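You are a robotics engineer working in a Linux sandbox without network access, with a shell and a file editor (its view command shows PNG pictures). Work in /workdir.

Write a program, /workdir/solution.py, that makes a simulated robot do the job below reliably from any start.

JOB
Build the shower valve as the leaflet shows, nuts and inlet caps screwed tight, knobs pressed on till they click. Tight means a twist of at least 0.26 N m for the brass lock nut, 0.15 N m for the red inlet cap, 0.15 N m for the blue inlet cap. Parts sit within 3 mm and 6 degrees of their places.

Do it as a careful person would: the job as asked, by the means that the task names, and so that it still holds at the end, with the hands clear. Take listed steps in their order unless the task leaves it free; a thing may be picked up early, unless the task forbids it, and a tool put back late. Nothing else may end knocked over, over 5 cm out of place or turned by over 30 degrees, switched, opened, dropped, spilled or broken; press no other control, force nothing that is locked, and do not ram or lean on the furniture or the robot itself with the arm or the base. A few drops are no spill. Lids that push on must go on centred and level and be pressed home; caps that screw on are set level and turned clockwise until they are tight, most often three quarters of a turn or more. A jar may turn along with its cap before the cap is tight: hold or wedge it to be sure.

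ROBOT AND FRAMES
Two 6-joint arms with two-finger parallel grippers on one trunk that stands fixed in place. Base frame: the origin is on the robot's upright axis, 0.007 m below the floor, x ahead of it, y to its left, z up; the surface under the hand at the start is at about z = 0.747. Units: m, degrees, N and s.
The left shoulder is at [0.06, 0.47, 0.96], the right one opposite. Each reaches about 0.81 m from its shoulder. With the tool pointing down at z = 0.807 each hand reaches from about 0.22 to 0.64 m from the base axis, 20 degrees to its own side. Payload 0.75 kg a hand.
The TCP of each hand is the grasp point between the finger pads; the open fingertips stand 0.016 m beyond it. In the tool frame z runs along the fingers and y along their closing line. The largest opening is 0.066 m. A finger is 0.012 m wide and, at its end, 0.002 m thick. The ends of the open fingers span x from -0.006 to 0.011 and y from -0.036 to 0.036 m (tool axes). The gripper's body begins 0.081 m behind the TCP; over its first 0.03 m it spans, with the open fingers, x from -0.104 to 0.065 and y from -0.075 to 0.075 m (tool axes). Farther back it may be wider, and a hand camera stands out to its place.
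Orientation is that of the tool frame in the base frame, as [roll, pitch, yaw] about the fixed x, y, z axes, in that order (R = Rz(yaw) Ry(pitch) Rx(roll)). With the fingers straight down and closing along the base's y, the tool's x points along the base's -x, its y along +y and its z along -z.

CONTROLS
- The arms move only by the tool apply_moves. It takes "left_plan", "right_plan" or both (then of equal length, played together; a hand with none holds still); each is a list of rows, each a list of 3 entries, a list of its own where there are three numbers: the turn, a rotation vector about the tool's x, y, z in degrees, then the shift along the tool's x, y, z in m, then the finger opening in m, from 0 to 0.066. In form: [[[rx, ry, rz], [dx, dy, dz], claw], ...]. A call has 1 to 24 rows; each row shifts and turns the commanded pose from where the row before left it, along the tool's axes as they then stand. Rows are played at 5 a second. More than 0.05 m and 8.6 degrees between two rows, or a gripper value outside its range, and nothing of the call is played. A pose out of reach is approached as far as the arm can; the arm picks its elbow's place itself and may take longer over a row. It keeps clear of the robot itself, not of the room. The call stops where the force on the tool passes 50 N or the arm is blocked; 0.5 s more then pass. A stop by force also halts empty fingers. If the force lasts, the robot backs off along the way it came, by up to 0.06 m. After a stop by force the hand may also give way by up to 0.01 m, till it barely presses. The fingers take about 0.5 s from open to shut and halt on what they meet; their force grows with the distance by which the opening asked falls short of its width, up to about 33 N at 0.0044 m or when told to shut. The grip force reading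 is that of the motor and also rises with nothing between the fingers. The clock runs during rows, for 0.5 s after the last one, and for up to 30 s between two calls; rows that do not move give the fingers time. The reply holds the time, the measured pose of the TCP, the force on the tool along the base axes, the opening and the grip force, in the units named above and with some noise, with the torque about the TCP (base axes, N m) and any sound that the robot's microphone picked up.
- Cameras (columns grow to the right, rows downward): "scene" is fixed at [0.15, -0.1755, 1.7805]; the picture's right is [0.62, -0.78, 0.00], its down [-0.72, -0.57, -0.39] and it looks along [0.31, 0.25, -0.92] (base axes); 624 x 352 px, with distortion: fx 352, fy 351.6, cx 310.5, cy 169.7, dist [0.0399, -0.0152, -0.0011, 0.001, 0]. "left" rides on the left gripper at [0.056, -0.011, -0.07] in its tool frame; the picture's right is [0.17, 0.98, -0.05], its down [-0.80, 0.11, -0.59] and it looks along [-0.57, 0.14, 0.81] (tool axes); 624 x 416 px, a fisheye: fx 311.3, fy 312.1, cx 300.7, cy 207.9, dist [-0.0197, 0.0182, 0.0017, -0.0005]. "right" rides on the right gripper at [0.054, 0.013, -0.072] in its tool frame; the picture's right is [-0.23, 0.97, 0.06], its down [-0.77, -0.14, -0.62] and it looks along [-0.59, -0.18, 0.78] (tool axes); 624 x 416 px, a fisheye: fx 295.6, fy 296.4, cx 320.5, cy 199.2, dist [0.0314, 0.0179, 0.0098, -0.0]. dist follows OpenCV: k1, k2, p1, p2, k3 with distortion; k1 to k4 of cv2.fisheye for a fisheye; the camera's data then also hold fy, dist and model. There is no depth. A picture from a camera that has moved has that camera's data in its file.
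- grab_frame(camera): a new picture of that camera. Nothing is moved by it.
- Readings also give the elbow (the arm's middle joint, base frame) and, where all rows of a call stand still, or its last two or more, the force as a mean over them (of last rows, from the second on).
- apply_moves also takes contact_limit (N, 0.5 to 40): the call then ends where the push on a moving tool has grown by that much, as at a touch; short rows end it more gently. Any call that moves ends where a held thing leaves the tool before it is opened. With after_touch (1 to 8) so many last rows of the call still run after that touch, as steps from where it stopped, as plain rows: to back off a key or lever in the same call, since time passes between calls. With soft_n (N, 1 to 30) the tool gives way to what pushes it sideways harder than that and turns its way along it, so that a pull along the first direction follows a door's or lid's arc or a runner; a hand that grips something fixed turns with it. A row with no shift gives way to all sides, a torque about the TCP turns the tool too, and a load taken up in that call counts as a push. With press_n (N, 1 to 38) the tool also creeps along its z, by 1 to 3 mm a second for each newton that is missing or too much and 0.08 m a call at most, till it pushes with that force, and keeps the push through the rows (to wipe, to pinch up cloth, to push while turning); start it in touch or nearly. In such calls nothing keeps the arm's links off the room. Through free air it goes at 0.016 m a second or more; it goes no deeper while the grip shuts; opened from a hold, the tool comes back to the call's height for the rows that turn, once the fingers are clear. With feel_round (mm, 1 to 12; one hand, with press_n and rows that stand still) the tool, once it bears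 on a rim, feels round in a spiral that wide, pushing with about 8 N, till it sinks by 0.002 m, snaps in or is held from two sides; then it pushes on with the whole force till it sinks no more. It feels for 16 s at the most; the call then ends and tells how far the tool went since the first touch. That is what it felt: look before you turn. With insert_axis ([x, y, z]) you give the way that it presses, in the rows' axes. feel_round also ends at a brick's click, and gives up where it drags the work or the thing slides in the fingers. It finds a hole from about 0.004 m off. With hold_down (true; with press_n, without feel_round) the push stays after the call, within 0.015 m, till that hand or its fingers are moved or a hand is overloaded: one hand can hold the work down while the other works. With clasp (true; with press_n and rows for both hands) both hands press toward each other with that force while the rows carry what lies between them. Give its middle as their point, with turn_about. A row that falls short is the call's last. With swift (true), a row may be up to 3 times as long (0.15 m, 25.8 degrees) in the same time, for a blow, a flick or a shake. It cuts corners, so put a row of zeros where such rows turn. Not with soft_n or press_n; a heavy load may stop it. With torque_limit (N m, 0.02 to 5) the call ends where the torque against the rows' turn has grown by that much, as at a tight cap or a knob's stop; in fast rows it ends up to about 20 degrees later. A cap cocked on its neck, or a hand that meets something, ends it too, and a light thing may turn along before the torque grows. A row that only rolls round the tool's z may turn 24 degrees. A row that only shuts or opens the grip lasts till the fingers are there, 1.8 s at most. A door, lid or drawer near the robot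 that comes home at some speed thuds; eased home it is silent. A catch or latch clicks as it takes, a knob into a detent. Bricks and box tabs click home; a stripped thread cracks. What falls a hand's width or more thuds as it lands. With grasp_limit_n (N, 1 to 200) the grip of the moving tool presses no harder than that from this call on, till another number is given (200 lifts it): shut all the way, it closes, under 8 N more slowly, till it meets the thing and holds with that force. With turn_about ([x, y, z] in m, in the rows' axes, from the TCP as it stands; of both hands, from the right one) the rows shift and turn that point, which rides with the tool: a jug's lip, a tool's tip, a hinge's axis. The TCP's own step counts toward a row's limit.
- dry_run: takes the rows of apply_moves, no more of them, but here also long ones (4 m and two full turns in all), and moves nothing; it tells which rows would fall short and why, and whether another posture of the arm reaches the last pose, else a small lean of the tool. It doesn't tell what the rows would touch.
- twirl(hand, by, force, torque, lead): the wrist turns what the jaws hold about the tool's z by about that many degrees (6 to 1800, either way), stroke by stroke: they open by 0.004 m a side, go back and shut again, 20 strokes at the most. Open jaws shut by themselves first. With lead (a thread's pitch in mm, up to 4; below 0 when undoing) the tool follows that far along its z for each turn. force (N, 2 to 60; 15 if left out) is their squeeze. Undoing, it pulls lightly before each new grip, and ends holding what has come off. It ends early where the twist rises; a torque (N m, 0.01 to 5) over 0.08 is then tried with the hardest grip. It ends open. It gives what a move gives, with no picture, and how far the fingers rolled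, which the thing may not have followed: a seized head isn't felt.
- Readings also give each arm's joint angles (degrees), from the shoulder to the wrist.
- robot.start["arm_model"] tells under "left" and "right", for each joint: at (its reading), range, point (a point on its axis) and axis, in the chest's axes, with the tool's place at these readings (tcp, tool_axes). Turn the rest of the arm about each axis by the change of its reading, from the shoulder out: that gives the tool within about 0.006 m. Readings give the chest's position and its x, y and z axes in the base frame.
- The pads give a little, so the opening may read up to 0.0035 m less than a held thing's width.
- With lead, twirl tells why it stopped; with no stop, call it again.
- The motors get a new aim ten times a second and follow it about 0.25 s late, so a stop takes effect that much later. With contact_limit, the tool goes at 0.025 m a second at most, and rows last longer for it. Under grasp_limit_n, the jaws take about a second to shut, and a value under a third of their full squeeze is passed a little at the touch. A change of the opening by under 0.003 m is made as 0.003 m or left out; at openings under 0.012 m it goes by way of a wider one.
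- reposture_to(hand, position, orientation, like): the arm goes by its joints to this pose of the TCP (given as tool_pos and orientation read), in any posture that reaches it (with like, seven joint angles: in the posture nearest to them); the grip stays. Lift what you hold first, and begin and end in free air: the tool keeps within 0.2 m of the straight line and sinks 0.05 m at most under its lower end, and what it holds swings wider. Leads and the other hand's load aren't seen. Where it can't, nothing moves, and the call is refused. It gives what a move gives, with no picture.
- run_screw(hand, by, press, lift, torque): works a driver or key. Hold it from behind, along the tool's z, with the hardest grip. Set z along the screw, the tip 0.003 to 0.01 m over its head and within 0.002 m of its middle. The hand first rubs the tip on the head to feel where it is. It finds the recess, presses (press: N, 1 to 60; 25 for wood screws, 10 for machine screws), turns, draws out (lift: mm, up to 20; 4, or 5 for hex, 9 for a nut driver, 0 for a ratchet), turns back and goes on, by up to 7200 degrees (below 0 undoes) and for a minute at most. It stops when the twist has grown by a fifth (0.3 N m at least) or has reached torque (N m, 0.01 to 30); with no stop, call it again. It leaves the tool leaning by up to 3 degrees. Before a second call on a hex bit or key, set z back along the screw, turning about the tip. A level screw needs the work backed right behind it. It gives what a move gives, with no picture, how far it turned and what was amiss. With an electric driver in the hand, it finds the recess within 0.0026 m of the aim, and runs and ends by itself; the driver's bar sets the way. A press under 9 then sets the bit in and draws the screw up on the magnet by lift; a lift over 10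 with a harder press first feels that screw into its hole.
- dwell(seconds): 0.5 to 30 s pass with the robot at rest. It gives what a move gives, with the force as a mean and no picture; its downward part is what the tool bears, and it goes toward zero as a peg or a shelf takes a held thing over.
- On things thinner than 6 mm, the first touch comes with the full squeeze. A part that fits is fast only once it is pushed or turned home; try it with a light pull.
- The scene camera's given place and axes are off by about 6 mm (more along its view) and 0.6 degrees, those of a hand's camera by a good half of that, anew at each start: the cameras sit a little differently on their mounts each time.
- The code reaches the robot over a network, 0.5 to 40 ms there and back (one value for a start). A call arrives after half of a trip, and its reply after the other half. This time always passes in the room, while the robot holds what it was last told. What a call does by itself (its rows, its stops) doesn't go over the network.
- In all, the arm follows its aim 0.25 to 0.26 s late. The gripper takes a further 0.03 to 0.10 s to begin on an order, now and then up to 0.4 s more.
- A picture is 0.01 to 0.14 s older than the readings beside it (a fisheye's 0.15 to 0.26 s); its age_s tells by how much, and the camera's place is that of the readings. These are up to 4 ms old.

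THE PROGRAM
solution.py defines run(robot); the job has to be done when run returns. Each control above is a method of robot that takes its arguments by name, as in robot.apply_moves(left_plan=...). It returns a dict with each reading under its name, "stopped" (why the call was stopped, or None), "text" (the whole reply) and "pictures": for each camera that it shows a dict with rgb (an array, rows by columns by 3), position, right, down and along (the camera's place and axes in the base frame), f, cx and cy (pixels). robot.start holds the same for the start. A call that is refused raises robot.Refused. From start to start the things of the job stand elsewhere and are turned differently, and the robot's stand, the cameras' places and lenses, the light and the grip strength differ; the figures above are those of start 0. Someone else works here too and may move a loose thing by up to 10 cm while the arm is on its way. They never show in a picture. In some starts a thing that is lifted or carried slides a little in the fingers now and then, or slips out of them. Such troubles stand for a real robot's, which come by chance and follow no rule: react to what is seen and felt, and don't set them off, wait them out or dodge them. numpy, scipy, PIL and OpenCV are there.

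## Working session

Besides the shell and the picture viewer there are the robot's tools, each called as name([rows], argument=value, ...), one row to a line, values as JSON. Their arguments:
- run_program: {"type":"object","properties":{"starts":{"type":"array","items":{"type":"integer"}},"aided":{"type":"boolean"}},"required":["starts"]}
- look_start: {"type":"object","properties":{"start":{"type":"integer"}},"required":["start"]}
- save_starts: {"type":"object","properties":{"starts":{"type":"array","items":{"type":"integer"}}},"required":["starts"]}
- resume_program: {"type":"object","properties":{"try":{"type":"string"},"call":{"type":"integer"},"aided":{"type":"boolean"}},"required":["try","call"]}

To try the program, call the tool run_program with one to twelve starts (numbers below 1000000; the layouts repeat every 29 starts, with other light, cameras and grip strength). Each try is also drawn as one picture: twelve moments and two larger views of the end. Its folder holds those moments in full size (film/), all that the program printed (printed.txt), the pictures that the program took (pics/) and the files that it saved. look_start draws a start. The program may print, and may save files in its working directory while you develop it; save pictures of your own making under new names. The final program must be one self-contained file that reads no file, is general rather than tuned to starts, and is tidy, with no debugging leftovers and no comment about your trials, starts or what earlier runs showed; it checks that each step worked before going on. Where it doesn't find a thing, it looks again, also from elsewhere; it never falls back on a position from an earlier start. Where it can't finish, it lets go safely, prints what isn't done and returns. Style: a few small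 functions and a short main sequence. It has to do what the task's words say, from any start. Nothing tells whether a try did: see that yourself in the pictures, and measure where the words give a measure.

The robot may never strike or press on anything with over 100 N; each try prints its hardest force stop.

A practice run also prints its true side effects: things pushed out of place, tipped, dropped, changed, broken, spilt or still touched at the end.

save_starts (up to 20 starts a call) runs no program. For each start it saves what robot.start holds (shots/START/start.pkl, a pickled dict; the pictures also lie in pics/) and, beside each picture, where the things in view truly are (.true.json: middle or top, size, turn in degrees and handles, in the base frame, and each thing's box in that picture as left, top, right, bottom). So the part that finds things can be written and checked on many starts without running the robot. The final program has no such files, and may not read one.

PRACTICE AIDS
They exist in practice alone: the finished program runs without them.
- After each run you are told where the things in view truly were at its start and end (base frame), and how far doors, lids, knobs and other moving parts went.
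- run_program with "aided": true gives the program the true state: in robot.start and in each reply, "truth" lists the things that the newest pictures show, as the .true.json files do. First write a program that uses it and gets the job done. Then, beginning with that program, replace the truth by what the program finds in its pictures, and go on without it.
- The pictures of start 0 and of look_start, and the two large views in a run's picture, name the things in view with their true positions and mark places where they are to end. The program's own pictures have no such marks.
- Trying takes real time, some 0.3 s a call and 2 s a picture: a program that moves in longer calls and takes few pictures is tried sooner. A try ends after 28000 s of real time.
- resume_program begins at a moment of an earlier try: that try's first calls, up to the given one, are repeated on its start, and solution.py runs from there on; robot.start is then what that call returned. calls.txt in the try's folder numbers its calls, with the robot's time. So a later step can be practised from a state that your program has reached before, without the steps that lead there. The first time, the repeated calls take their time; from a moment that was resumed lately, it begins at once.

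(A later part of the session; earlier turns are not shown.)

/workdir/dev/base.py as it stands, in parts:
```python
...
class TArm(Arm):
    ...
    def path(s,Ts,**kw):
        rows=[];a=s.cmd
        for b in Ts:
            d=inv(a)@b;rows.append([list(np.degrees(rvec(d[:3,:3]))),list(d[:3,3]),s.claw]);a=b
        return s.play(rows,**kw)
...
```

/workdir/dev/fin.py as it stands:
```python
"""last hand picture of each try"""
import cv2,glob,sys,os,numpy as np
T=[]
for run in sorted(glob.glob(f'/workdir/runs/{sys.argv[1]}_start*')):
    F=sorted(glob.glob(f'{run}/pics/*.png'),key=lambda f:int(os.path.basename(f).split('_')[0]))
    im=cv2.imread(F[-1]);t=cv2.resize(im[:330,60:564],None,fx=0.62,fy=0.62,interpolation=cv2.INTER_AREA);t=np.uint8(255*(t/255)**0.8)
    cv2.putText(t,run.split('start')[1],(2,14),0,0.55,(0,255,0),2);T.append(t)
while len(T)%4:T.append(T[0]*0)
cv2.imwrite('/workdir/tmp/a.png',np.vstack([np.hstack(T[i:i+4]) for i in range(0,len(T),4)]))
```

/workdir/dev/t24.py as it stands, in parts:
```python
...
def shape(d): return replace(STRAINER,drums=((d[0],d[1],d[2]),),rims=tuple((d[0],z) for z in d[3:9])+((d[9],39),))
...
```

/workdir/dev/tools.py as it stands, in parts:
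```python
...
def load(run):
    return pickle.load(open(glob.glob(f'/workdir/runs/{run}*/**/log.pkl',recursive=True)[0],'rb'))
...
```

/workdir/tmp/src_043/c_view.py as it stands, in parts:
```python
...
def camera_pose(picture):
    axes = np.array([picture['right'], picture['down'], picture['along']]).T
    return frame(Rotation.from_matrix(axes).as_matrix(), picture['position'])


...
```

run_program(starts=[112,113,114,115,116,117,118,119,120,121,122,123])

```text
start 112: the program ran to its end; ended at 3034 s after 1974 calls; force stops 0; side effects: none; picture: runs/044_start112/film.png
truly, at the start (base frame, m): shower valve body middle [0.526, 0.036, 0.778], turned 173.0 degrees; flow cartridge middle [0.67, 0.383, 0.796], turned -134.0 degrees; chrome sleeve middle [0.603, -0.184, 0.781], turned -55.0 degrees; trim ring middle [0.442, -0.108, 0.754], turned -49.0 degrees; thermostat cartridge middle [0.754, 0.353, 0.787], turned 74.0 degrees; chrome sleeve middle [0.621, -0.259, 0.781], turned -135.0 degrees; trim ring middle [0.442, -0.3, 0.763], turned 145.0 degrees; flow cartridge middle [0.679, 0.302, 0.796], turned -22.0 degrees; chrome sleeve middle [0.6, -0.337, 0.781], turned -110.0 degrees; trim ring middle [0.423, -0.367, 0.763], turned 145.0 degrees; temperature stop ring middle [0.49, 0.228, 0.763], turned -151.0 degrees; inlet strainer middle [0.618, 0.312, 0.778], turned -149.0 degrees; inlet strainer middle [0.494, 0.444, 0.77], turned 57.0 degrees; brass lock nut middle [0.639, 0.41, 0.766], turned -134.0 degrees; flow knob middle [0.518, -0.21, 0.772], turned 152.0 degrees; brass lock nut middle [0.474, 0.268, 0.766], turned -114.0 degrees
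truly, at the end (base frame, m): shower valve body middle [0.485, 0.079, 0.778], turned -171.0 degrees; chrome sleeve middle [0.556, 0.071, 0.807], turned -16.0 degrees; trim ring middle [0.556, 0.071, 0.81], turned 0.0 degrees; thermostat cartridge middle [0.489, 0.06, 0.807], turned 26.0 degrees; chrome sleeve middle [0.488, 0.06, 0.807], turned -137.0 degrees; trim ring middle [0.489, 0.059, 0.81], turned 88.0 degrees; flow cartridge middle [0.555, 0.072, 0.807], turned -40.0 degrees; chrome sleeve middle [0.421, 0.049, 0.807], turned -69.0 degrees; trim ring middle [0.42, 0.048, 0.81], turned 134.0 degrees; temperature stop ring middle [0.488, 0.06, 0.818], turned 178.0 degrees; flow knob middle [0.555, 0.072, 0.845], turned -111.0 degrees; temperature knob middle [0.489, 0.06, 0.849], turned 93.0 degrees; brass lock nut middle [0.488, 0.06, 0.805], turned -30.0 degrees; flow knob middle [0.421, 0.049, 0.845], turned 13.0 degrees; red inlet cap middle [0.514, 0.121, 0.796], turned -37.0 degrees; blue inlet cap middle [0.445, 0.11, 0.796], turned -1.0 degrees

start 113: the program ran to its end; ended at 2984 s after 1971 calls; force stops 0; side effects: none; picture: runs/044_start113/film.png
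truly, at the start (base frame, m): shower valve body middle [0.432, 0.077, 0.765], turned -168.0 degrees; flow cartridge middle [0.584, 0.372, 0.774], turned -153.0 degrees; chrome sleeve middle [0.543, -0.071, 0.768], turned 98.0 degrees; trim ring middle [0.357, -0.123, 0.749], turned 99.0 degrees; thermostat cartridge middle [0.635, 0.377, 0.774], turned -54.0 degrees; chrome sleeve middle [0.561, -0.166, 0.768], turned -91.0 degrees; trim ring middle [0.425, -0.22, 0.749], turned -79.0 degrees; flow cartridge middle [0.439, 0.274, 0.783], turned -73.0 degrees; chrome sleeve middle [0.61, -0.365, 0.758], turned 149.0 degrees; trim ring middle [0.452, -0.308, 0.749], turned -57.0 degrees; temperature stop ring middle [0.368, 0.464, 0.749], turned 108.0 degrees; inlet strainer middle [0.418, 0.453, 0.765], turned -50.0 degrees; inlet strainer middle [0.306, 0.434, 0.765], turned -117.0 degrees; brass lock nut middle [0.421, 0.414, 0.752], turned 27.0 degrees; flow knob middle [0.463, -0.107, 0.758], turned 145.0 degrees; brass lock nut middle [0.267, 0.254, 0.752], turned 110.0 degrees
truly, at the end (base frame, m): shower valve body middle [0.431, 0.082, 0.765], turned -173.0 degrees; chrome sleeve middle [0.505, 0.069, 0.795], turned 54.0 degrees; trim ring middle [0.505, 0.069, 0.798], turned 141.0 degrees; thermostat cartridge middle [0.434, 0.061, 0.795], turned -94.0 degrees; chrome sleeve middle [0.434, 0.062, 0.795], turned -76.0 degrees; trim ring middle [0.435, 0.062, 0.798], turned -99.0 degrees; flow cartridge middle [0.504, 0.07, 0.795], turned -89.0 degrees; chrome sleeve middle [0.363, 0.053, 0.795], turned -160.0 degrees; trim ring middle [0.364, 0.053, 0.798], turned -29.0 degrees; temperature stop ring middle [0.434, 0.062, 0.807], turned 61.0 degrees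; flow knob middle [0.504, 0.07, 0.835], turned -145.0 degrees; brass lock nut middle [0.504, 0.07, 0.793], turned -127.0 degrees; temperature knob middle [0.434, 0.061, 0.839], turned 97.0 degrees; brass lock nut middle [0.434, 0.061, 0.793], turned 120.0 degrees; flow knob middle [0.363, 0.053, 0.835], turned 152.0 degrees; red inlet cap middle [0.463, 0.124, 0.783], turned 82.0 degrees

start 114: the program ran to its end; ended at 3027 s after 1973 calls; force stops 0; side effects: none; picture: runs/044_start114/film.png
truly, at the start (base frame, m): shower valve body middle [0.464, 0.008, 0.762], turned -178.0 degrees; flow cartridge middle [0.662, 0.409, 0.771], turned -71.0 degrees; chrome sleeve middle [0.619, -0.167, 0.765], turned -4.0 degrees; trim ring middle [0.455, -0.176, 0.747], turned 78.0 degrees; thermostat cartridge middle [0.664, 0.305, 0.78], turned 129.0 degrees; chrome sleeve middle [0.724, -0.218, 0.756], turned -88.0 degrees; trim ring middle [0.45, -0.26, 0.747], turned 135.0 degrees; flow cartridge middle [0.611, 0.333, 0.78], turned 148.0 degrees; chrome sleeve middle [0.635, -0.438, 0.756], turned 151.0 degrees; trim ring middle [0.452, -0.343, 0.747], turned -154.0 degrees; temperature stop ring middle [0.472, 0.218, 0.747], turned -159.0 degrees; inlet strainer middle [0.402, 0.203, 0.753], turned 51.0 degrees; inlet strainer middle [0.54, 0.307, 0.762], turned -163.0 degrees; brass lock nut middle [0.482, 0.329, 0.749], turned -22.0 degrees; flow knob middle [0.582, -0.24, 0.756], turned -50.0 degrees; brass lock nut middle [0.506, 0.409, 0.749], turned 143.0 degrees
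truly, at the end (base frame, m): shower valve body middle [0.429, 0.072, 0.762], turned 177.0 degrees; flow cartridge middle [0.36, 0.056, 0.79], turned -118.0 degrees; chrome sleeve middle [0.495, 0.049, 0.79], turned 34.0 degrees; trim ring middle [0.496, 0.049, 0.794], turned 141.0 degrees; thermostat cartridge middle [0.428, 0.053, 0.79], turned 97.0 degrees; chrome sleeve middle [0.428, 0.053, 0.79], turned -32.0 degrees; trim ring middle [0.429, 0.053, 0.794], turned 87.0 degrees; flow cartridge middle [0.496, 0.049, 0.79], turned 119.0 degrees; chrome sleeve middle [0.361, 0.056, 0.79], turned -161.0 degrees; trim ring middle [0.361, 0.057, 0.794], turned 166.0 degrees; temperature stop ring middle [0.428, 0.052, 0.802], turned 166.0 degrees; brass lock nut middle [0.428, 0.053, 0.789], turned 76.0 degrees; flow knob middle [0.496, 0.049, 0.828], turned 35.0 degrees; brass lock nut middle [0.36, 0.056, 0.789], turned -132.0 degrees; temperature knob middle [0.428, 0.053, 0.832], turned -94.0 degrees; brass lock nut middle [0.496, 0.049, 0.789], turned -156.0 degrees
Trying again: the fingers have missed the lock nut.
Trying again: the temperature knob has slipped out of the fingers.

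start 115: the program ran to its end; ended at 3008 s after 1941 calls; force stops 0; side effects: none; picture: runs/044_start115/film.png
truly, at the start (base frame, m): shower valve body middle [0.429, -0.029, 0.779], turned -79.0 degrees; flow cartridge middle [0.664, 0.292, 0.788], turned 158.0 degrees; chrome sleeve middle [0.485, -0.292, 0.781], turned 121.0 degrees; trim ring middle [0.403, -0.202, 0.763], turned -127.0 degrees; thermostat cartridge middle [0.605, 0.256, 0.788], turned 110.0 degrees; chrome sleeve middle [0.628, -0.304, 0.777], turned -105.0 degrees; trim ring middle [0.404, -0.32, 0.763], turned -78.0 degrees; flow cartridge middle [0.523, 0.237, 0.796], turned 119.0 degrees; chrome sleeve middle [0.568, -0.425, 0.781], turned -83.0 degrees; trim ring middle [0.364, -0.383, 0.763], turned -151.0 degrees; temperature stop ring middle [0.422, 0.183, 0.763], turned 175.0 degrees; inlet strainer middle [0.366, 0.315, 0.779], turned 37.0 degrees; inlet strainer middle [0.382, 0.229, 0.779], turned 142.0 degrees; brass lock nut middle [0.277, 0.299, 0.763], turned 54.0 degrees; flow knob middle [0.466, -0.207, 0.772], turned -16.0 degrees; brass lock nut middle [0.427, 0.263, 0.766], turned -91.0 degrees
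truly, at the end (base frame, m): shower valve body middle [0.42, -0.033, 0.779], turned -80.0 degrees; flow cartridge middle [0.428, 0.038, 0.807], turned 122.0 degrees; chrome sleeve middle [0.429, 0.038, 0.807], turned 155.0 degrees; trim ring middle [0.429, 0.039, 0.811], turned -18.0 degrees; thermostat cartridge middle [0.44, -0.029, 0.807], turned 69.0 degrees; chrome sleeve middle [0.439, -0.03, 0.807], turned -58.0 degrees; trim ring middle [0.438, -0.03, 0.811], turned -110.0 degrees; flow cartridge middle [0.451, -0.097, 0.807], turned 114.0 degrees; chrome sleeve middle [0.451, -0.096, 0.807], turned -35.0 degrees; trim ring middle [0.452, -0.096, 0.811], turned -125.0 degrees; temperature stop ring middle [0.439, -0.029, 0.819], turned -170.0 degrees; brass lock nut middle [0.44, -0.029, 0.806], turned -154.0 degrees; flow knob middle [0.428, 0.038, 0.846], turned 6.0 degrees; brass lock nut middle [0.428, 0.038, 0.806], turned -87.0 degrees; temperature knob middle [0.44, -0.029, 0.849], turned -147.0 degrees; brass lock nut middle [0.451, -0.097, 0.806], turned 159.0 degrees
Trying again: the lock nut no longer shows where it was.

start 116: the program ran to its end; ended at 2900 s after 1906 calls; force stops 0; side effects: none; picture: runs/044_start116/film.png
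truly, at the start (base frame, m): shower valve body middle [0.425, 0.056, 0.775], turned -16.0 degrees; flow cartridge middle [0.682, 0.405, 0.784], turned -157.0 degrees; chrome sleeve middle [0.416, -0.236, 0.778], turned 49.0 degrees; trim ring middle [0.357, -0.177, 0.76], turned -148.0 degrees; thermostat cartridge middle [0.635, 0.36, 0.792], turned -172.0 degrees; chrome sleeve middle [0.642, -0.321, 0.769], turned 0.0 degrees; trim ring middle [0.314, -0.253, 0.76], turned -167.0 degrees; flow cartridge middle [0.657, 0.249, 0.784], turned -14.0 degrees; chrome sleeve middle [0.49, -0.384, 0.778], turned 104.0 degrees; trim ring middle [0.3, -0.323, 0.76], turned -73.0 degrees; temperature stop ring middle [0.417, 0.398, 0.761], turned -18.0 degrees; inlet strainer middle [0.465, 0.261, 0.775], turned 91.0 degrees; inlet strainer middle [0.486, 0.364, 0.775], turned 51.0 degrees; brass lock nut middle [0.441, 0.307, 0.763], turned 52.0 degrees; flow knob middle [0.47, -0.185, 0.769], turned 83.0 degrees; brass lock nut middle [0.4, 0.243, 0.763], turned -112.0 degrees
truly, at the end (base frame, m): shower valve body middle [0.421, 0.056, 0.775], turned -16.0 degrees; flow cartridge middle [0.364, 0.092, 0.802], turned 159.0 degrees; chrome sleeve middle [0.49, 0.056, 0.803], turned -129.0 degrees; trim ring middle [0.49, 0.055, 0.806], turned -39.0 degrees; thermostat cartridge middle [0.427, 0.074, 0.802], turned 149.0 degrees; chrome sleeve middle [0.364, 0.092, 0.803], turned 45.0 degrees; trim ring middle [0.428, 0.074, 0.806], turned -12.0 degrees; flow cartridge middle [0.489, 0.055, 0.802], turned -36.0 degrees; chrome sleeve middle [0.427, 0.074, 0.803], turned -40.0 degrees; trim ring middle [0.365, 0.091, 0.806], turned 47.0 degrees; temperature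 stop ring middle [0.427, 0.074, 0.814], turned -54.0 degrees; brass lock nut middle [0.364, 0.092, 0.801], turned 129.0 degrees; flow knob middle [0.489, 0.055, 0.839], turned 59.0 degrees; brass lock nut middle [0.489, 0.055, 0.801], turned -34.0 degrees; temperature knob middle [0.427, 0.074, 0.842], turned -64.0 degrees; brass lock nut middle [0.427, 0.074, 0.801], turned -120.0 degrees
Trying again: the sleeve no longer shows where it was.

start 117: the program ran to its end; ended at 3312 s after 2175 calls; force stops 0; side effects: none; picture: runs/044_start117/film.png
truly, at the start (base frame, m): shower valve body middle [0.482, -0.028, 0.777], turned 16.0 degrees; flow cartridge middle [0.678, 0.279, 0.786], turned -67.0 degrees; chrome sleeve middle [0.654, -0.261, 0.779], turned 65.0 degrees; trim ring middle [0.454, -0.265, 0.761], turned -87.0 degrees; thermostat cartridge middle [0.693, 0.176, 0.786], turned -94.0 degrees; chrome sleeve middle [0.708, -0.424, 0.771], turned -1.0 degrees; trim ring middle [0.432, -0.34, 0.761], turned -72.0 degrees; flow cartridge middle [0.73, 0.273, 0.786], turned -157.0 degrees; chrome sleeve middle [0.597, -0.451, 0.779], turned 98.0 degrees; trim ring middle [0.411, -0.472, 0.76], turned -24.0 degrees; temperature stop ring middle [0.498, 0.25, 0.762], turned -13.0 degrees; inlet strainer middle [0.454, 0.176, 0.777], turned -88.0 degrees; inlet strainer middle [0.481, 0.162, 0.777], turned 6.0 degrees; brass lock nut middle [0.559, 0.285, 0.764], turned 76.0 degrees; flow knob middle [0.54, -0.254, 0.77], turned -10.0 degrees; brass lock nut middle [0.445, 0.317, 0.764], turned -84.0 degrees
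truly, at the end (base frame, m): shower valve body middle [0.481, -0.055, 0.777], turned -14.0 degrees; flow cartridge middle [0.553, -0.053, 0.806], turned -119.0 degrees; chrome sleeve middle [0.553, -0.053, 0.806], turned 65.0 degrees; trim ring middle [0.554, -0.053, 0.81], turned 105.0 degrees; thermostat cartridge middle [0.486, -0.036, 0.806], turned -153.0 degrees; chrome sleeve middle [0.419, -0.019, 0.806], turned 44.0 degrees; trim ring middle [0.486, -0.037, 0.81], turned -99.0 degrees; flow cartridge middle [0.419, -0.019, 0.806], turned 123.0 degrees; chrome sleeve middle [0.486, -0.036, 0.806], turned 125.0 degrees; trim ring middle [0.419, -0.019, 0.81], turned 134.0 degrees; temperature stop ring middle [0.486, -0.036, 0.818], turned -127.0 degrees; brass lock nut middle [0.419, -0.019, 0.805], turned -4.0 degrees; flow knob middle [0.553, -0.053, 0.845], turned -14.0 degrees; brass lock nut middle [0.486, -0.036, 0.805], turned 0.0 degrees; temperature knob middle [0.486, -0.036, 0.849], turned -72.0 degrees; brass lock nut middle [0.553, -0.053, 0.805], turned -17.0 degrees

start 118: the program ran to its end; ended at 3018 s after 1997 calls; force stops 0; side effects: none; picture: runs/044_start118/film.png
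truly, at the start (base frame, m): shower valve body middle [0.433, 0.048, 0.777], turned 0.0 degrees; flow cartridge middle [0.511, 0.451, 0.794], turned -30.0 degrees; chrome sleeve middle [0.555, -0.094, 0.779], turned 136.0 degrees; trim ring middle [0.35, -0.113, 0.761], turned 113.0 degrees; thermostat cartridge middle [0.571, 0.382, 0.786], turned 63.0 degrees; chrome sleeve middle [0.653, -0.225, 0.77], turned -24.0 degrees; trim ring middle [0.382, -0.173, 0.761], turned 17.0 degrees; flow cartridge middle [0.598, 0.447, 0.786], turned 39.0 degrees; chrome sleeve middle [0.571, -0.28, 0.779], turned 76.0 degrees; trim ring middle [0.398, -0.259, 0.761], turned 168.0 degrees; temperature stop ring middle [0.283, 0.284, 0.762], turned -45.0 degrees; inlet strainer middle [0.385, 0.425, 0.777], turned 138.0 degrees; inlet strainer middle [0.348, 0.346, 0.777], turned 9.0 degrees; brass lock nut middle [0.294, 0.417, 0.764], turned 117.0 degrees; flow knob middle [0.439, -0.118, 0.77], turned -90.0 degrees; brass lock nut middle [0.41, 0.353, 0.764], turned 157.0 degrees
truly, at the end (base frame, m): shower valve body middle [0.418, 0.064, 0.777], turned -11.0 degrees; chrome sleeve middle [0.487, 0.07, 0.805], turned 138.0 degrees; trim ring middle [0.487, 0.069, 0.808], turned 133.0 degrees; chrome sleeve middle [0.356, 0.096, 0.805], turned 15.0 degrees; trim ring middle [0.423, 0.083, 0.808], turned 70.0 degrees; chrome sleeve middle [0.422, 0.083, 0.805], turned 151.0 degrees; trim ring middle [0.357, 0.097, 0.808], turned 50.0 degrees; flow knob middle [0.487, 0.07, 0.842], turned -45.0 degrees; temperature knob middle [0.421, 0.083, 0.846], turned 171.0 degrees; flow knob middle [0.356, 0.096, 0.842], turned 161.0 degrees; red inlet cap middle [0.377,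 0.035, 0.794], turned -66.0 degrees; blue inlet cap middle [0.445, 0.022, 0.794], turned 0.0 degrees; cartridge board middle [0.4, 0.372, 0.756], turned -92.0 degrees; folded blue t-shirt middle [0.498, -0.518, 0.779], turned -83.0 degrees; folded teal t-shirt middle [0.498, -0.527, 0.758], turned -86.0 degrees; trim board middle [0.468, -0.187, 0.752], turned -81.0 degrees

start 119: the program ran to its end; ended at 3009 s after 1988 calls; force stops 0; side effects: none; picture: runs/044_start119/film.png
truly, at the start (base frame, m): shower valve body middle [0.437, 0.067, 0.777], turned -156.0 degrees; flow cartridge middle [0.704, 0.404, 0.786], turned -179.0 degrees; chrome sleeve middle [0.429, -0.177, 0.78], turned -23.0 degrees; trim ring middle [0.328, -0.088, 0.763], turned -78.0 degrees; thermostat cartridge middle [0.555, 0.328, 0.794], turned 167.0 degrees; chrome sleeve middle [0.644, -0.155, 0.771], turned -13.0 degrees; trim ring middle [0.353, -0.175, 0.763], turned 172.0 degrees; flow cartridge middle [0.574, 0.311, 0.786], turned 137.0 degrees; chrome sleeve middle [0.541, -0.248, 0.78], turned 130.0 degrees; trim ring middle [0.368, -0.255, 0.763], turned -51.0 degrees; temperature stop ring middle [0.3, 0.353, 0.754], turned -5.0 degrees; inlet strainer middle [0.375, 0.521, 0.769], turned -58.0 degrees; inlet strainer middle [0.381, 0.401, 0.777], turned 7.0 degrees; brass lock nut middle [0.479, 0.507, 0.765], turned -117.0 degrees; flow knob middle [0.394, -0.103, 0.771], turned -20.0 degrees; brass lock nut middle [0.351, 0.276, 0.762], turned 16.0 degrees
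truly, at the end (base frame, m): shower valve body middle [0.436, 0.069, 0.777], turned -155.0 degrees; flow cartridge middle [0.385, 0.025, 0.804], turned 134.0 degrees; chrome sleeve middle [0.503, 0.079, 0.804], turned 92.0 degrees; trim ring middle [0.503, 0.079, 0.808], turned -25.0 degrees; thermostat cartridge middle [0.444, 0.052, 0.804], turned 140.0 degrees; chrome sleeve middle [0.444, 0.052, 0.804], turned 14.0 degrees; trim ring middle [0.444, 0.052, 0.808], turned -28.0 degrees; chrome sleeve middle [0.386, 0.025, 0.804], turned 162.0 degrees; trim ring middle [0.386, 0.025, 0.808], turned -42.0 degrees; temperature stop ring middle [0.444, 0.052, 0.815], turned 61.0 degrees; brass lock nut middle [0.385, 0.025, 0.803], turned 101.0 degrees; flow knob middle [0.503, 0.08, 0.84], turned -11.0 degrees; temperature knob middle [0.444, 0.052, 0.844], turned 131.0 degrees; brass lock nut middle [0.444, 0.052, 0.803], turned 82.0 degrees; flow knob middle [0.385, 0.025, 0.84], turned 110.0 degrees; red inlet cap middle [0.451, 0.115, 0.794], turned 32.0 degrees

start 120: the program ran to its end; ended at 3041 s after 2020 calls; force stops 0; side effects: none; picture: runs/044_start120/film.png
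truly, at the start (base frame, m): shower valve body middle [0.4, 0.084, 0.767], turned 159.0 degrees; flow cartridge middle [0.545, 0.347, 0.784], turned -71.0 degrees; chrome sleeve middle [0.579, -0.204, 0.761], turned -108.0 degrees; trim ring middle [0.285, -0.132, 0.752], turned -160.0 degrees; thermostat cartridge middle [0.666, 0.316, 0.775], turned 122.0 degrees; chrome sleeve middle [0.463, -0.159, 0.769], turned -48.0 degrees; trim ring middle [0.318, -0.21, 0.752], turned -170.0 degrees; flow cartridge middle [0.617, 0.295, 0.784], turned -89.0 degrees; chrome sleeve middle [0.477, -0.394, 0.761], turned -8.0 degrees; trim ring middle [0.301, -0.316, 0.752], turned -177.0 degrees; temperature stop ring middle [0.499, 0.22, 0.752], turned 36.0 degrees; inlet strainer middle [0.444, 0.399, 0.767], turned 21.0 degrees; inlet strainer middle [0.393, 0.275, 0.767], turned 65.0 degrees; brass lock nut middle [0.576, 0.467, 0.746], turned 23.0 degrees; flow knob middle [0.359, -0.134, 0.76], turned 47.0 degrees; brass lock nut middle [0.417, 0.224, 0.754], turned 147.0 degrees
truly, at the end (base frame, m): shower valve body middle [0.404, 0.089, 0.767], turned 156.0 degrees; flow cartridge middle [0.336, 0.098, 0.794], turned -111.0 degrees; chrome sleeve middle [0.396, 0.072, 0.794], turned -83.0 degrees; trim ring middle [0.455, 0.046, 0.797], turned 99.0 degrees; thermostat cartridge middle [0.396, 0.072, 0.794], turned 87.0 degrees; chrome sleeve middle [0.455, 0.046, 0.794], turned -62.0 degrees; trim ring middle [0.397, 0.073, 0.797], turned 53.0 degrees; flow cartridge middle [0.456, 0.046, 0.794], turned -124.0 degrees; chrome sleeve middle [0.337, 0.098, 0.794], turned -165.0 degrees; trim ring middle [0.337, 0.099, 0.797], turned 13.0 degrees; temperature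 stop ring middle [0.396, 0.072, 0.805], turned 26.0 degrees; brass lock nut middle [0.336, 0.098, 0.793], turned -100.0 degrees; flow knob middle [0.456, 0.046, 0.831], turned 91.0 degrees; brass lock nut middle [0.456, 0.046, 0.793], turned 61.0 degrees; temperature knob middle [0.396, 0.072, 0.834], turned -60.0 degrees; brass lock nut middle [0.396, 0.072, 0.793], turned 20.0 degrees

start 121: the program ran to its end; ended at 3664 s after 2364 calls; force stops 0; side effects: none; picture: runs/044_start121/film.png
truly, at the start (base frame, m): shower valve body middle [0.504, -0.01, 0.765], turned 13.0 degrees; flow cartridge middle [0.643, 0.409, 0.775], turned -43.0 degrees; chrome sleeve middle [0.661, -0.235, 0.767], turned 47.0 degrees; trim ring middle [0.469, -0.158, 0.748], turned 29.0 degrees; thermostat cartridge middle [0.739, 0.257, 0.775], turned 61.0 degrees; chrome sleeve middle [0.718, -0.294, 0.758], turned 140.0 degrees; trim ring middle [0.465, -0.266, 0.748], turned 136.0 degrees; flow cartridge middle [0.583, 0.397, 0.784], turned 161.0 degrees; chrome sleeve middle [0.675, -0.391, 0.764], turned -96.0 degrees; trim ring middle [0.415, -0.345, 0.748], turned -79.0 degrees; temperature stop ring middle [0.57, 0.191, 0.749], turned 73.0 degrees; inlet strainer middle [0.545, 0.215, 0.765], turned 55.0 degrees; inlet strainer middle [0.426, 0.191, 0.765], turned 24.0 degrees; brass lock nut middle [0.524, 0.391, 0.752], turned -125.0 degrees; flow knob middle [0.55, -0.158, 0.757], turned 30.0 degrees; brass lock nut middle [0.43, 0.137, 0.752], turned -12.0 degrees
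truly, at the end (base frame, m): shower valve body middle [0.464, 0.02, 0.765], turned 20.0 degrees; flow cartridge middle [0.39, 0.015, 0.795], turned -75.0 degrees; chrome sleeve middle [0.525, 0.063, 0.795], turned 83.0 degrees; trim ring middle [0.525, 0.063, 0.799], turned -12.0 degrees; thermostat cartridge middle [0.457, 0.039, 0.795], turned 16.0 degrees; chrome sleeve middle [0.458, 0.039, 0.795], turned 136.0 degrees; trim ring middle [0.458, 0.039, 0.799], turned -160.0 degrees; flow cartridge middle [0.525, 0.063, 0.795], turned -154.0 degrees; chrome sleeve middle [0.391, 0.015, 0.795], turned -26.0 degrees; trim ring middle [0.391, 0.016, 0.799], turned -43.0 degrees; temperature stop ring middle [0.458, 0.039, 0.808], turned 56.0 degrees; brass lock nut middle [0.39, 0.015, 0.794], turned 62.0 degrees; flow knob middle [0.525, 0.063, 0.835], turned 76.0 degrees; brass lock nut middle [0.525, 0.064, 0.794], turned -122.0 degrees; temperature knob middle [0.457, 0.039, 0.839], turned -133.0 degrees; brass lock nut middle [0.457, 0.039, 0.794], turned 7.0 degrees

start 122: the program ran to its end; ended at 2955 s after 1996 calls; force stops 0; side effects: none; picture: runs/044_start122/film.png
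truly, at the start (base frame, m): shower valve body middle [0.419, 0.008, 0.776], turned 110.0 degrees; flow cartridge middle [0.506, 0.363, 0.795], turned -98.0 degrees; chrome sleeve middle [0.485, -0.289, 0.779], turned 73.0 degrees; trim ring middle [0.402, -0.192, 0.76], turned -112.0 degrees; thermostat cartridge middle [0.56, 0.335, 0.795], turned -53.0 degrees; chrome sleeve middle [0.65, -0.261, 0.775], turned -162.0 degrees; trim ring middle [0.411, -0.265, 0.76], turned -134.0 degrees; flow cartridge middle [0.591, 0.198, 0.786], turned 7.0 degrees; chrome sleeve middle [0.653, -0.385, 0.769], turned 139.0 degrees; trim ring middle [0.375, -0.411, 0.756], turned 92.0 degrees; temperature stop ring middle [0.458, 0.366, 0.76], turned -72.0 degrees; inlet strainer middle [0.343, 0.319, 0.776], turned 108.0 degrees; inlet strainer middle [0.457, 0.311, 0.776], turned -90.0 degrees; brass lock nut middle [0.306, 0.357, 0.763], turned -123.0 degrees; flow knob middle [0.512, -0.232, 0.769], turned 88.0 degrees; brass lock nut middle [0.305, 0.303, 0.763], turned 85.0 degrees
truly, at the end (base frame, m): shower valve body middle [0.402, 0.019, 0.776], turned 76.0 degrees; flow cartridge middle [0.4, 0.095, 0.806], turned -156.0 degrees; chrome sleeve middle [0.4, 0.094, 0.807], turned 67.0 degrees; trim ring middle [0.4, 0.095, 0.81], turned -45.0 degrees; thermostat cartridge middle [0.382, 0.024, 0.806], turned -116.0 degrees; chrome sleeve middle [0.383, 0.024, 0.807], turned -106.0 degrees; trim ring middle [0.384, 0.024, 0.81], turned -128.0 degrees; flow cartridge middle [0.365, -0.046, 0.806], turned -50.0 degrees; chrome sleeve middle [0.364, -0.046, 0.807], turned -176.0 degrees; trim ring middle [0.365, -0.046, 0.81], turned 95.0 degrees; temperature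 stop ring middle [0.382, 0.025, 0.819], turned -123.0 degrees; brass lock nut middle [0.4, 0.095, 0.805], turned 120.0 degrees; flow knob middle [0.4, 0.095, 0.847], turned 76.0 degrees; brass lock nut middle [0.382, 0.024, 0.805], turned -21.0 degrees; temperature knob middle [0.382, 0.024, 0.852], turned -157.0 degrees; brass lock nut middle [0.365, -0.046, 0.805], turned -56.0 degrees

start 123: the program ran to its end; ended at 3346 s after 2112 calls; force stops 0; side effects: none; picture: runs/044_start123/film.png
truly, at the start (base frame, m): shower valve body middle [0.543, -0.003, 0.77], turned 173.0 degrees; flow cartridge middle [0.597, 0.347, 0.788], turned 115.0 degrees; chrome sleeve middle [0.716, -0.337, 0.763], turned 167.0 degrees; trim ring middle [0.408, -0.124, 0.751], turned 153.0 degrees; thermostat cartridge middle [0.773, 0.411, 0.779], turned 97.0 degrees; chrome sleeve middle [0.497, -0.252, 0.772], turned 35.0 degrees; trim ring middle [0.393, -0.22, 0.753], turned 179.0 degrees; flow cartridge middle [0.757, 0.321, 0.779], turned 132.0 degrees; chrome sleeve middle [0.614, -0.415, 0.763], turned -160.0 degrees; trim ring middle [0.383, -0.323, 0.753], turned -169.0 degrees; temperature stop ring middle [0.506, 0.231, 0.754], turned -148.0 degrees; inlet strainer middle [0.409, 0.253, 0.77], turned 130.0 degrees; inlet strainer middle [0.405, 0.424, 0.77], turned 140.0 degrees; brass lock nut middle [0.449, 0.319, 0.756], turned 128.0 degrees; flow knob middle [0.508, -0.18, 0.762], turned -165.0 degrees; brass lock nut middle [0.549, 0.413, 0.756], turned 44.0 degrees
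truly, at the end (base frame, m): shower valve body middle [0.509, -0.029, 0.77], turned 159.0 degrees; flow cartridge middle [0.569, -0.074, 0.8], turned 131.0 degrees; chrome sleeve middle [0.502, -0.049, 0.8], turned -148.0 degrees; trim ring middle [0.569, -0.073, 0.804], turned 48.0 degrees; thermostat cartridge middle [0.502, -0.048, 0.8], turned 19.0 degrees; chrome sleeve middle [0.569, -0.073, 0.8], turned 38.0 degrees; trim ring middle [0.502, -0.049, 0.804], turned -20.0 degrees; flow cartridge middle [0.435, -0.023, 0.8], turned 106.0 degrees; chrome sleeve middle [0.435, -0.022, 0.8], turned -136.0 degrees; trim ring middle [0.435, -0.022, 0.804], turned -173.0 degrees; temperature stop ring middle [0.502, -0.048, 0.812], turned -121.0 degrees; brass lock nut middle [0.502, -0.048, 0.798], turned 89.0 degrees; flow knob middle [0.569, -0.074, 0.84], turned -157.0 degrees; brass lock nut middle [0.435, -0.023, 0.798], turned 141.0 degrees; temperature knob middle [0.502, -0.048, 0.844], turned 128.0 degrees; brass lock nut middle [0.569, -0.074, 0.798], turned -55.0 degrees
```

```bash
cd /workdir && python dev/fin.py 044 && cat runs/044_*/printed.txt
```

```text
Trying again: the fingers have missed the lock nut.
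Trying again: the temperature knob has slipped out of the fingers.
Trying again: the lock nut no longer shows where it was.
Trying again: the sleeve no longer shows where it was.
```

View /workdir/tmp/a.png

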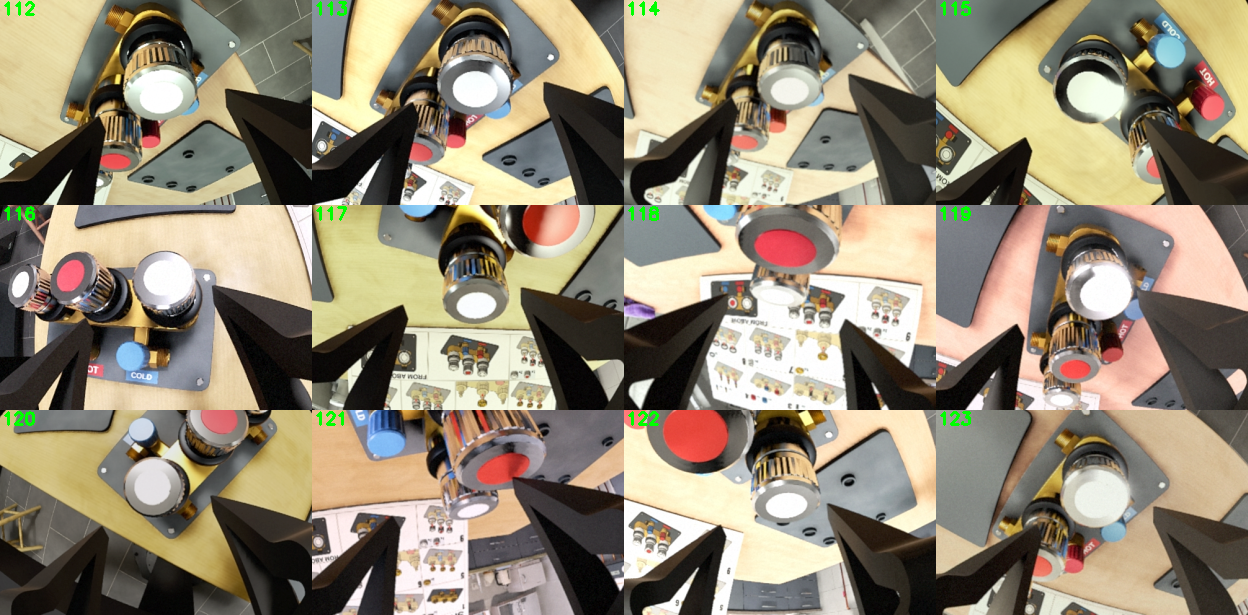

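```bash
cd /workdir && cmp solution.py tmp/solution_043.py && echo same
```

```text
same
```

```bash
cd /workdir && ls runs/044_start114/film | head -30 && ls runs/044_start114/pics | head -8
```

```text
00_0s.png
01_79s.png
02_139s.png
03_309s.png
04_472s.png
05_798s.png
06_983s.png
07_1343s.png
08_1654s.png
09_2258s.png
10_2641s.png
11_3027s.png
000_left.json
000_left.png
000_right.json
000_right.png
000_scene.json
000_scene.png
005_left.json
005_left.png
```

```bash
cd /workdir && cat > dev/end.py <<'EOF'
"""final scene picture of each try, cut round the body: RUN start:x,y ..."""
import cv2,glob,sys,json,numpy as np
T=[]
for a in sys.argv[2:]:
    s,xy=a.split(':');p=np.r_[[float(v) for v in xy.split(',')],0.79];run=f'/workdir/runs/{sys.argv[1]}_start{s}'
    c=json.load(open(run+'/pics/000_scene.json'));im=cv2.imread(sorted(glob.glob(run+'/film/*.png'))[-1]);k=im.shape[1]/624
    d=p-c['position'];z=d@c['along'];f=c.get('f',c.get('fx'));u=(c['cx']+f*(d@c['right'])/z,c['cy']+f*(d@c['down'])/z)
    t=cv2.resize(cv2.getRectSubPix(im,(int(104*k),int(104*k)),(u[0]*k,u[1]*k)),(312,312),interpolation=cv2.INTER_CUBIC)
    cv2.putText(t,s,(2,16),0,0.6,(0,255,0),2);T.append(t)
while len(T)%4:T.append(T[0]*0)
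cv2.imwrite('/workdir/tmp/a.png',np.vstack([np.hstack(T[i:i+4]) for i in range(0,len(T),4)]));print(im.shape)
EOF
python dev/end.py 044 112:.485,.079 113:.431,.082 114:.429,.072 115:.42,-.033 116:.421,.056 117:.481,-.055 118:.418,.064 119:.436,.069 120:.404,.089 121:.464,.02 122:.402,.019 123:.509,-.029
```

```text
(400, 640, 3)
```

View /workdir/tmp/a.png

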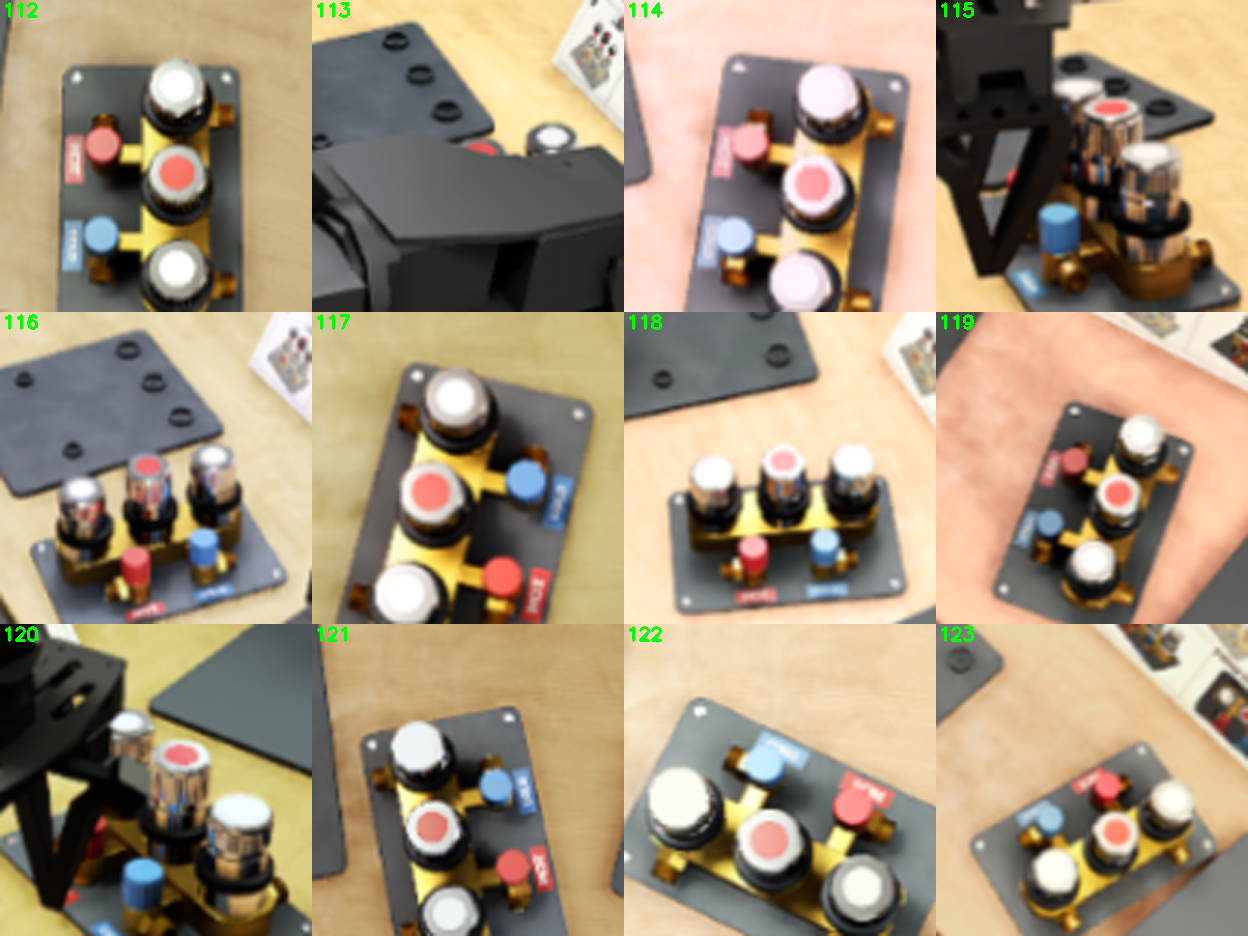

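```bash
cd /workdir && cmp solution.py tmp/solution_043.py && cmp solution.py runs/044_start123/solution.py && echo same; grep -nE "open\(|pickle|truth|imwrite|print\(|  # " solution.py; python - <<'EOF'
import cv2,glob,os,numpy as np
F=sorted(glob.glob('runs/044_start114/pics/*.png'),key=lambda f:int(os.path.basename(f).split('_')[0]))
T=[]
for f in F[-21:-3]:
    im=cv2.imread(f);t=cv2.resize(im[:380,80:544],None,fx=0.5,fy=0.5,interpolation=cv2.INTER_AREA);t=np.uint8(255*(t/255)**0.8)
    cv2.putText(t,os.path.basename(f)[:-4],(2,14),0,0.5,(0,255,0),2);T.append(t)
cv2.imwrite('tmp/b.png',np.vstack([np.hstack(T[i:i+6]) for i in range(0,len(T),6)]))
EOF
```

```text
same
806:        shown &= (hues < WHITE) | (not self.lying)  # light and shade differ on a part that lies on its side
1625:            print(f'Trying again: {trouble}.')
1639:        print(f'Stopped: {trouble}. Not done:', ', '.join(seat.kind.name for seat in undone))
```

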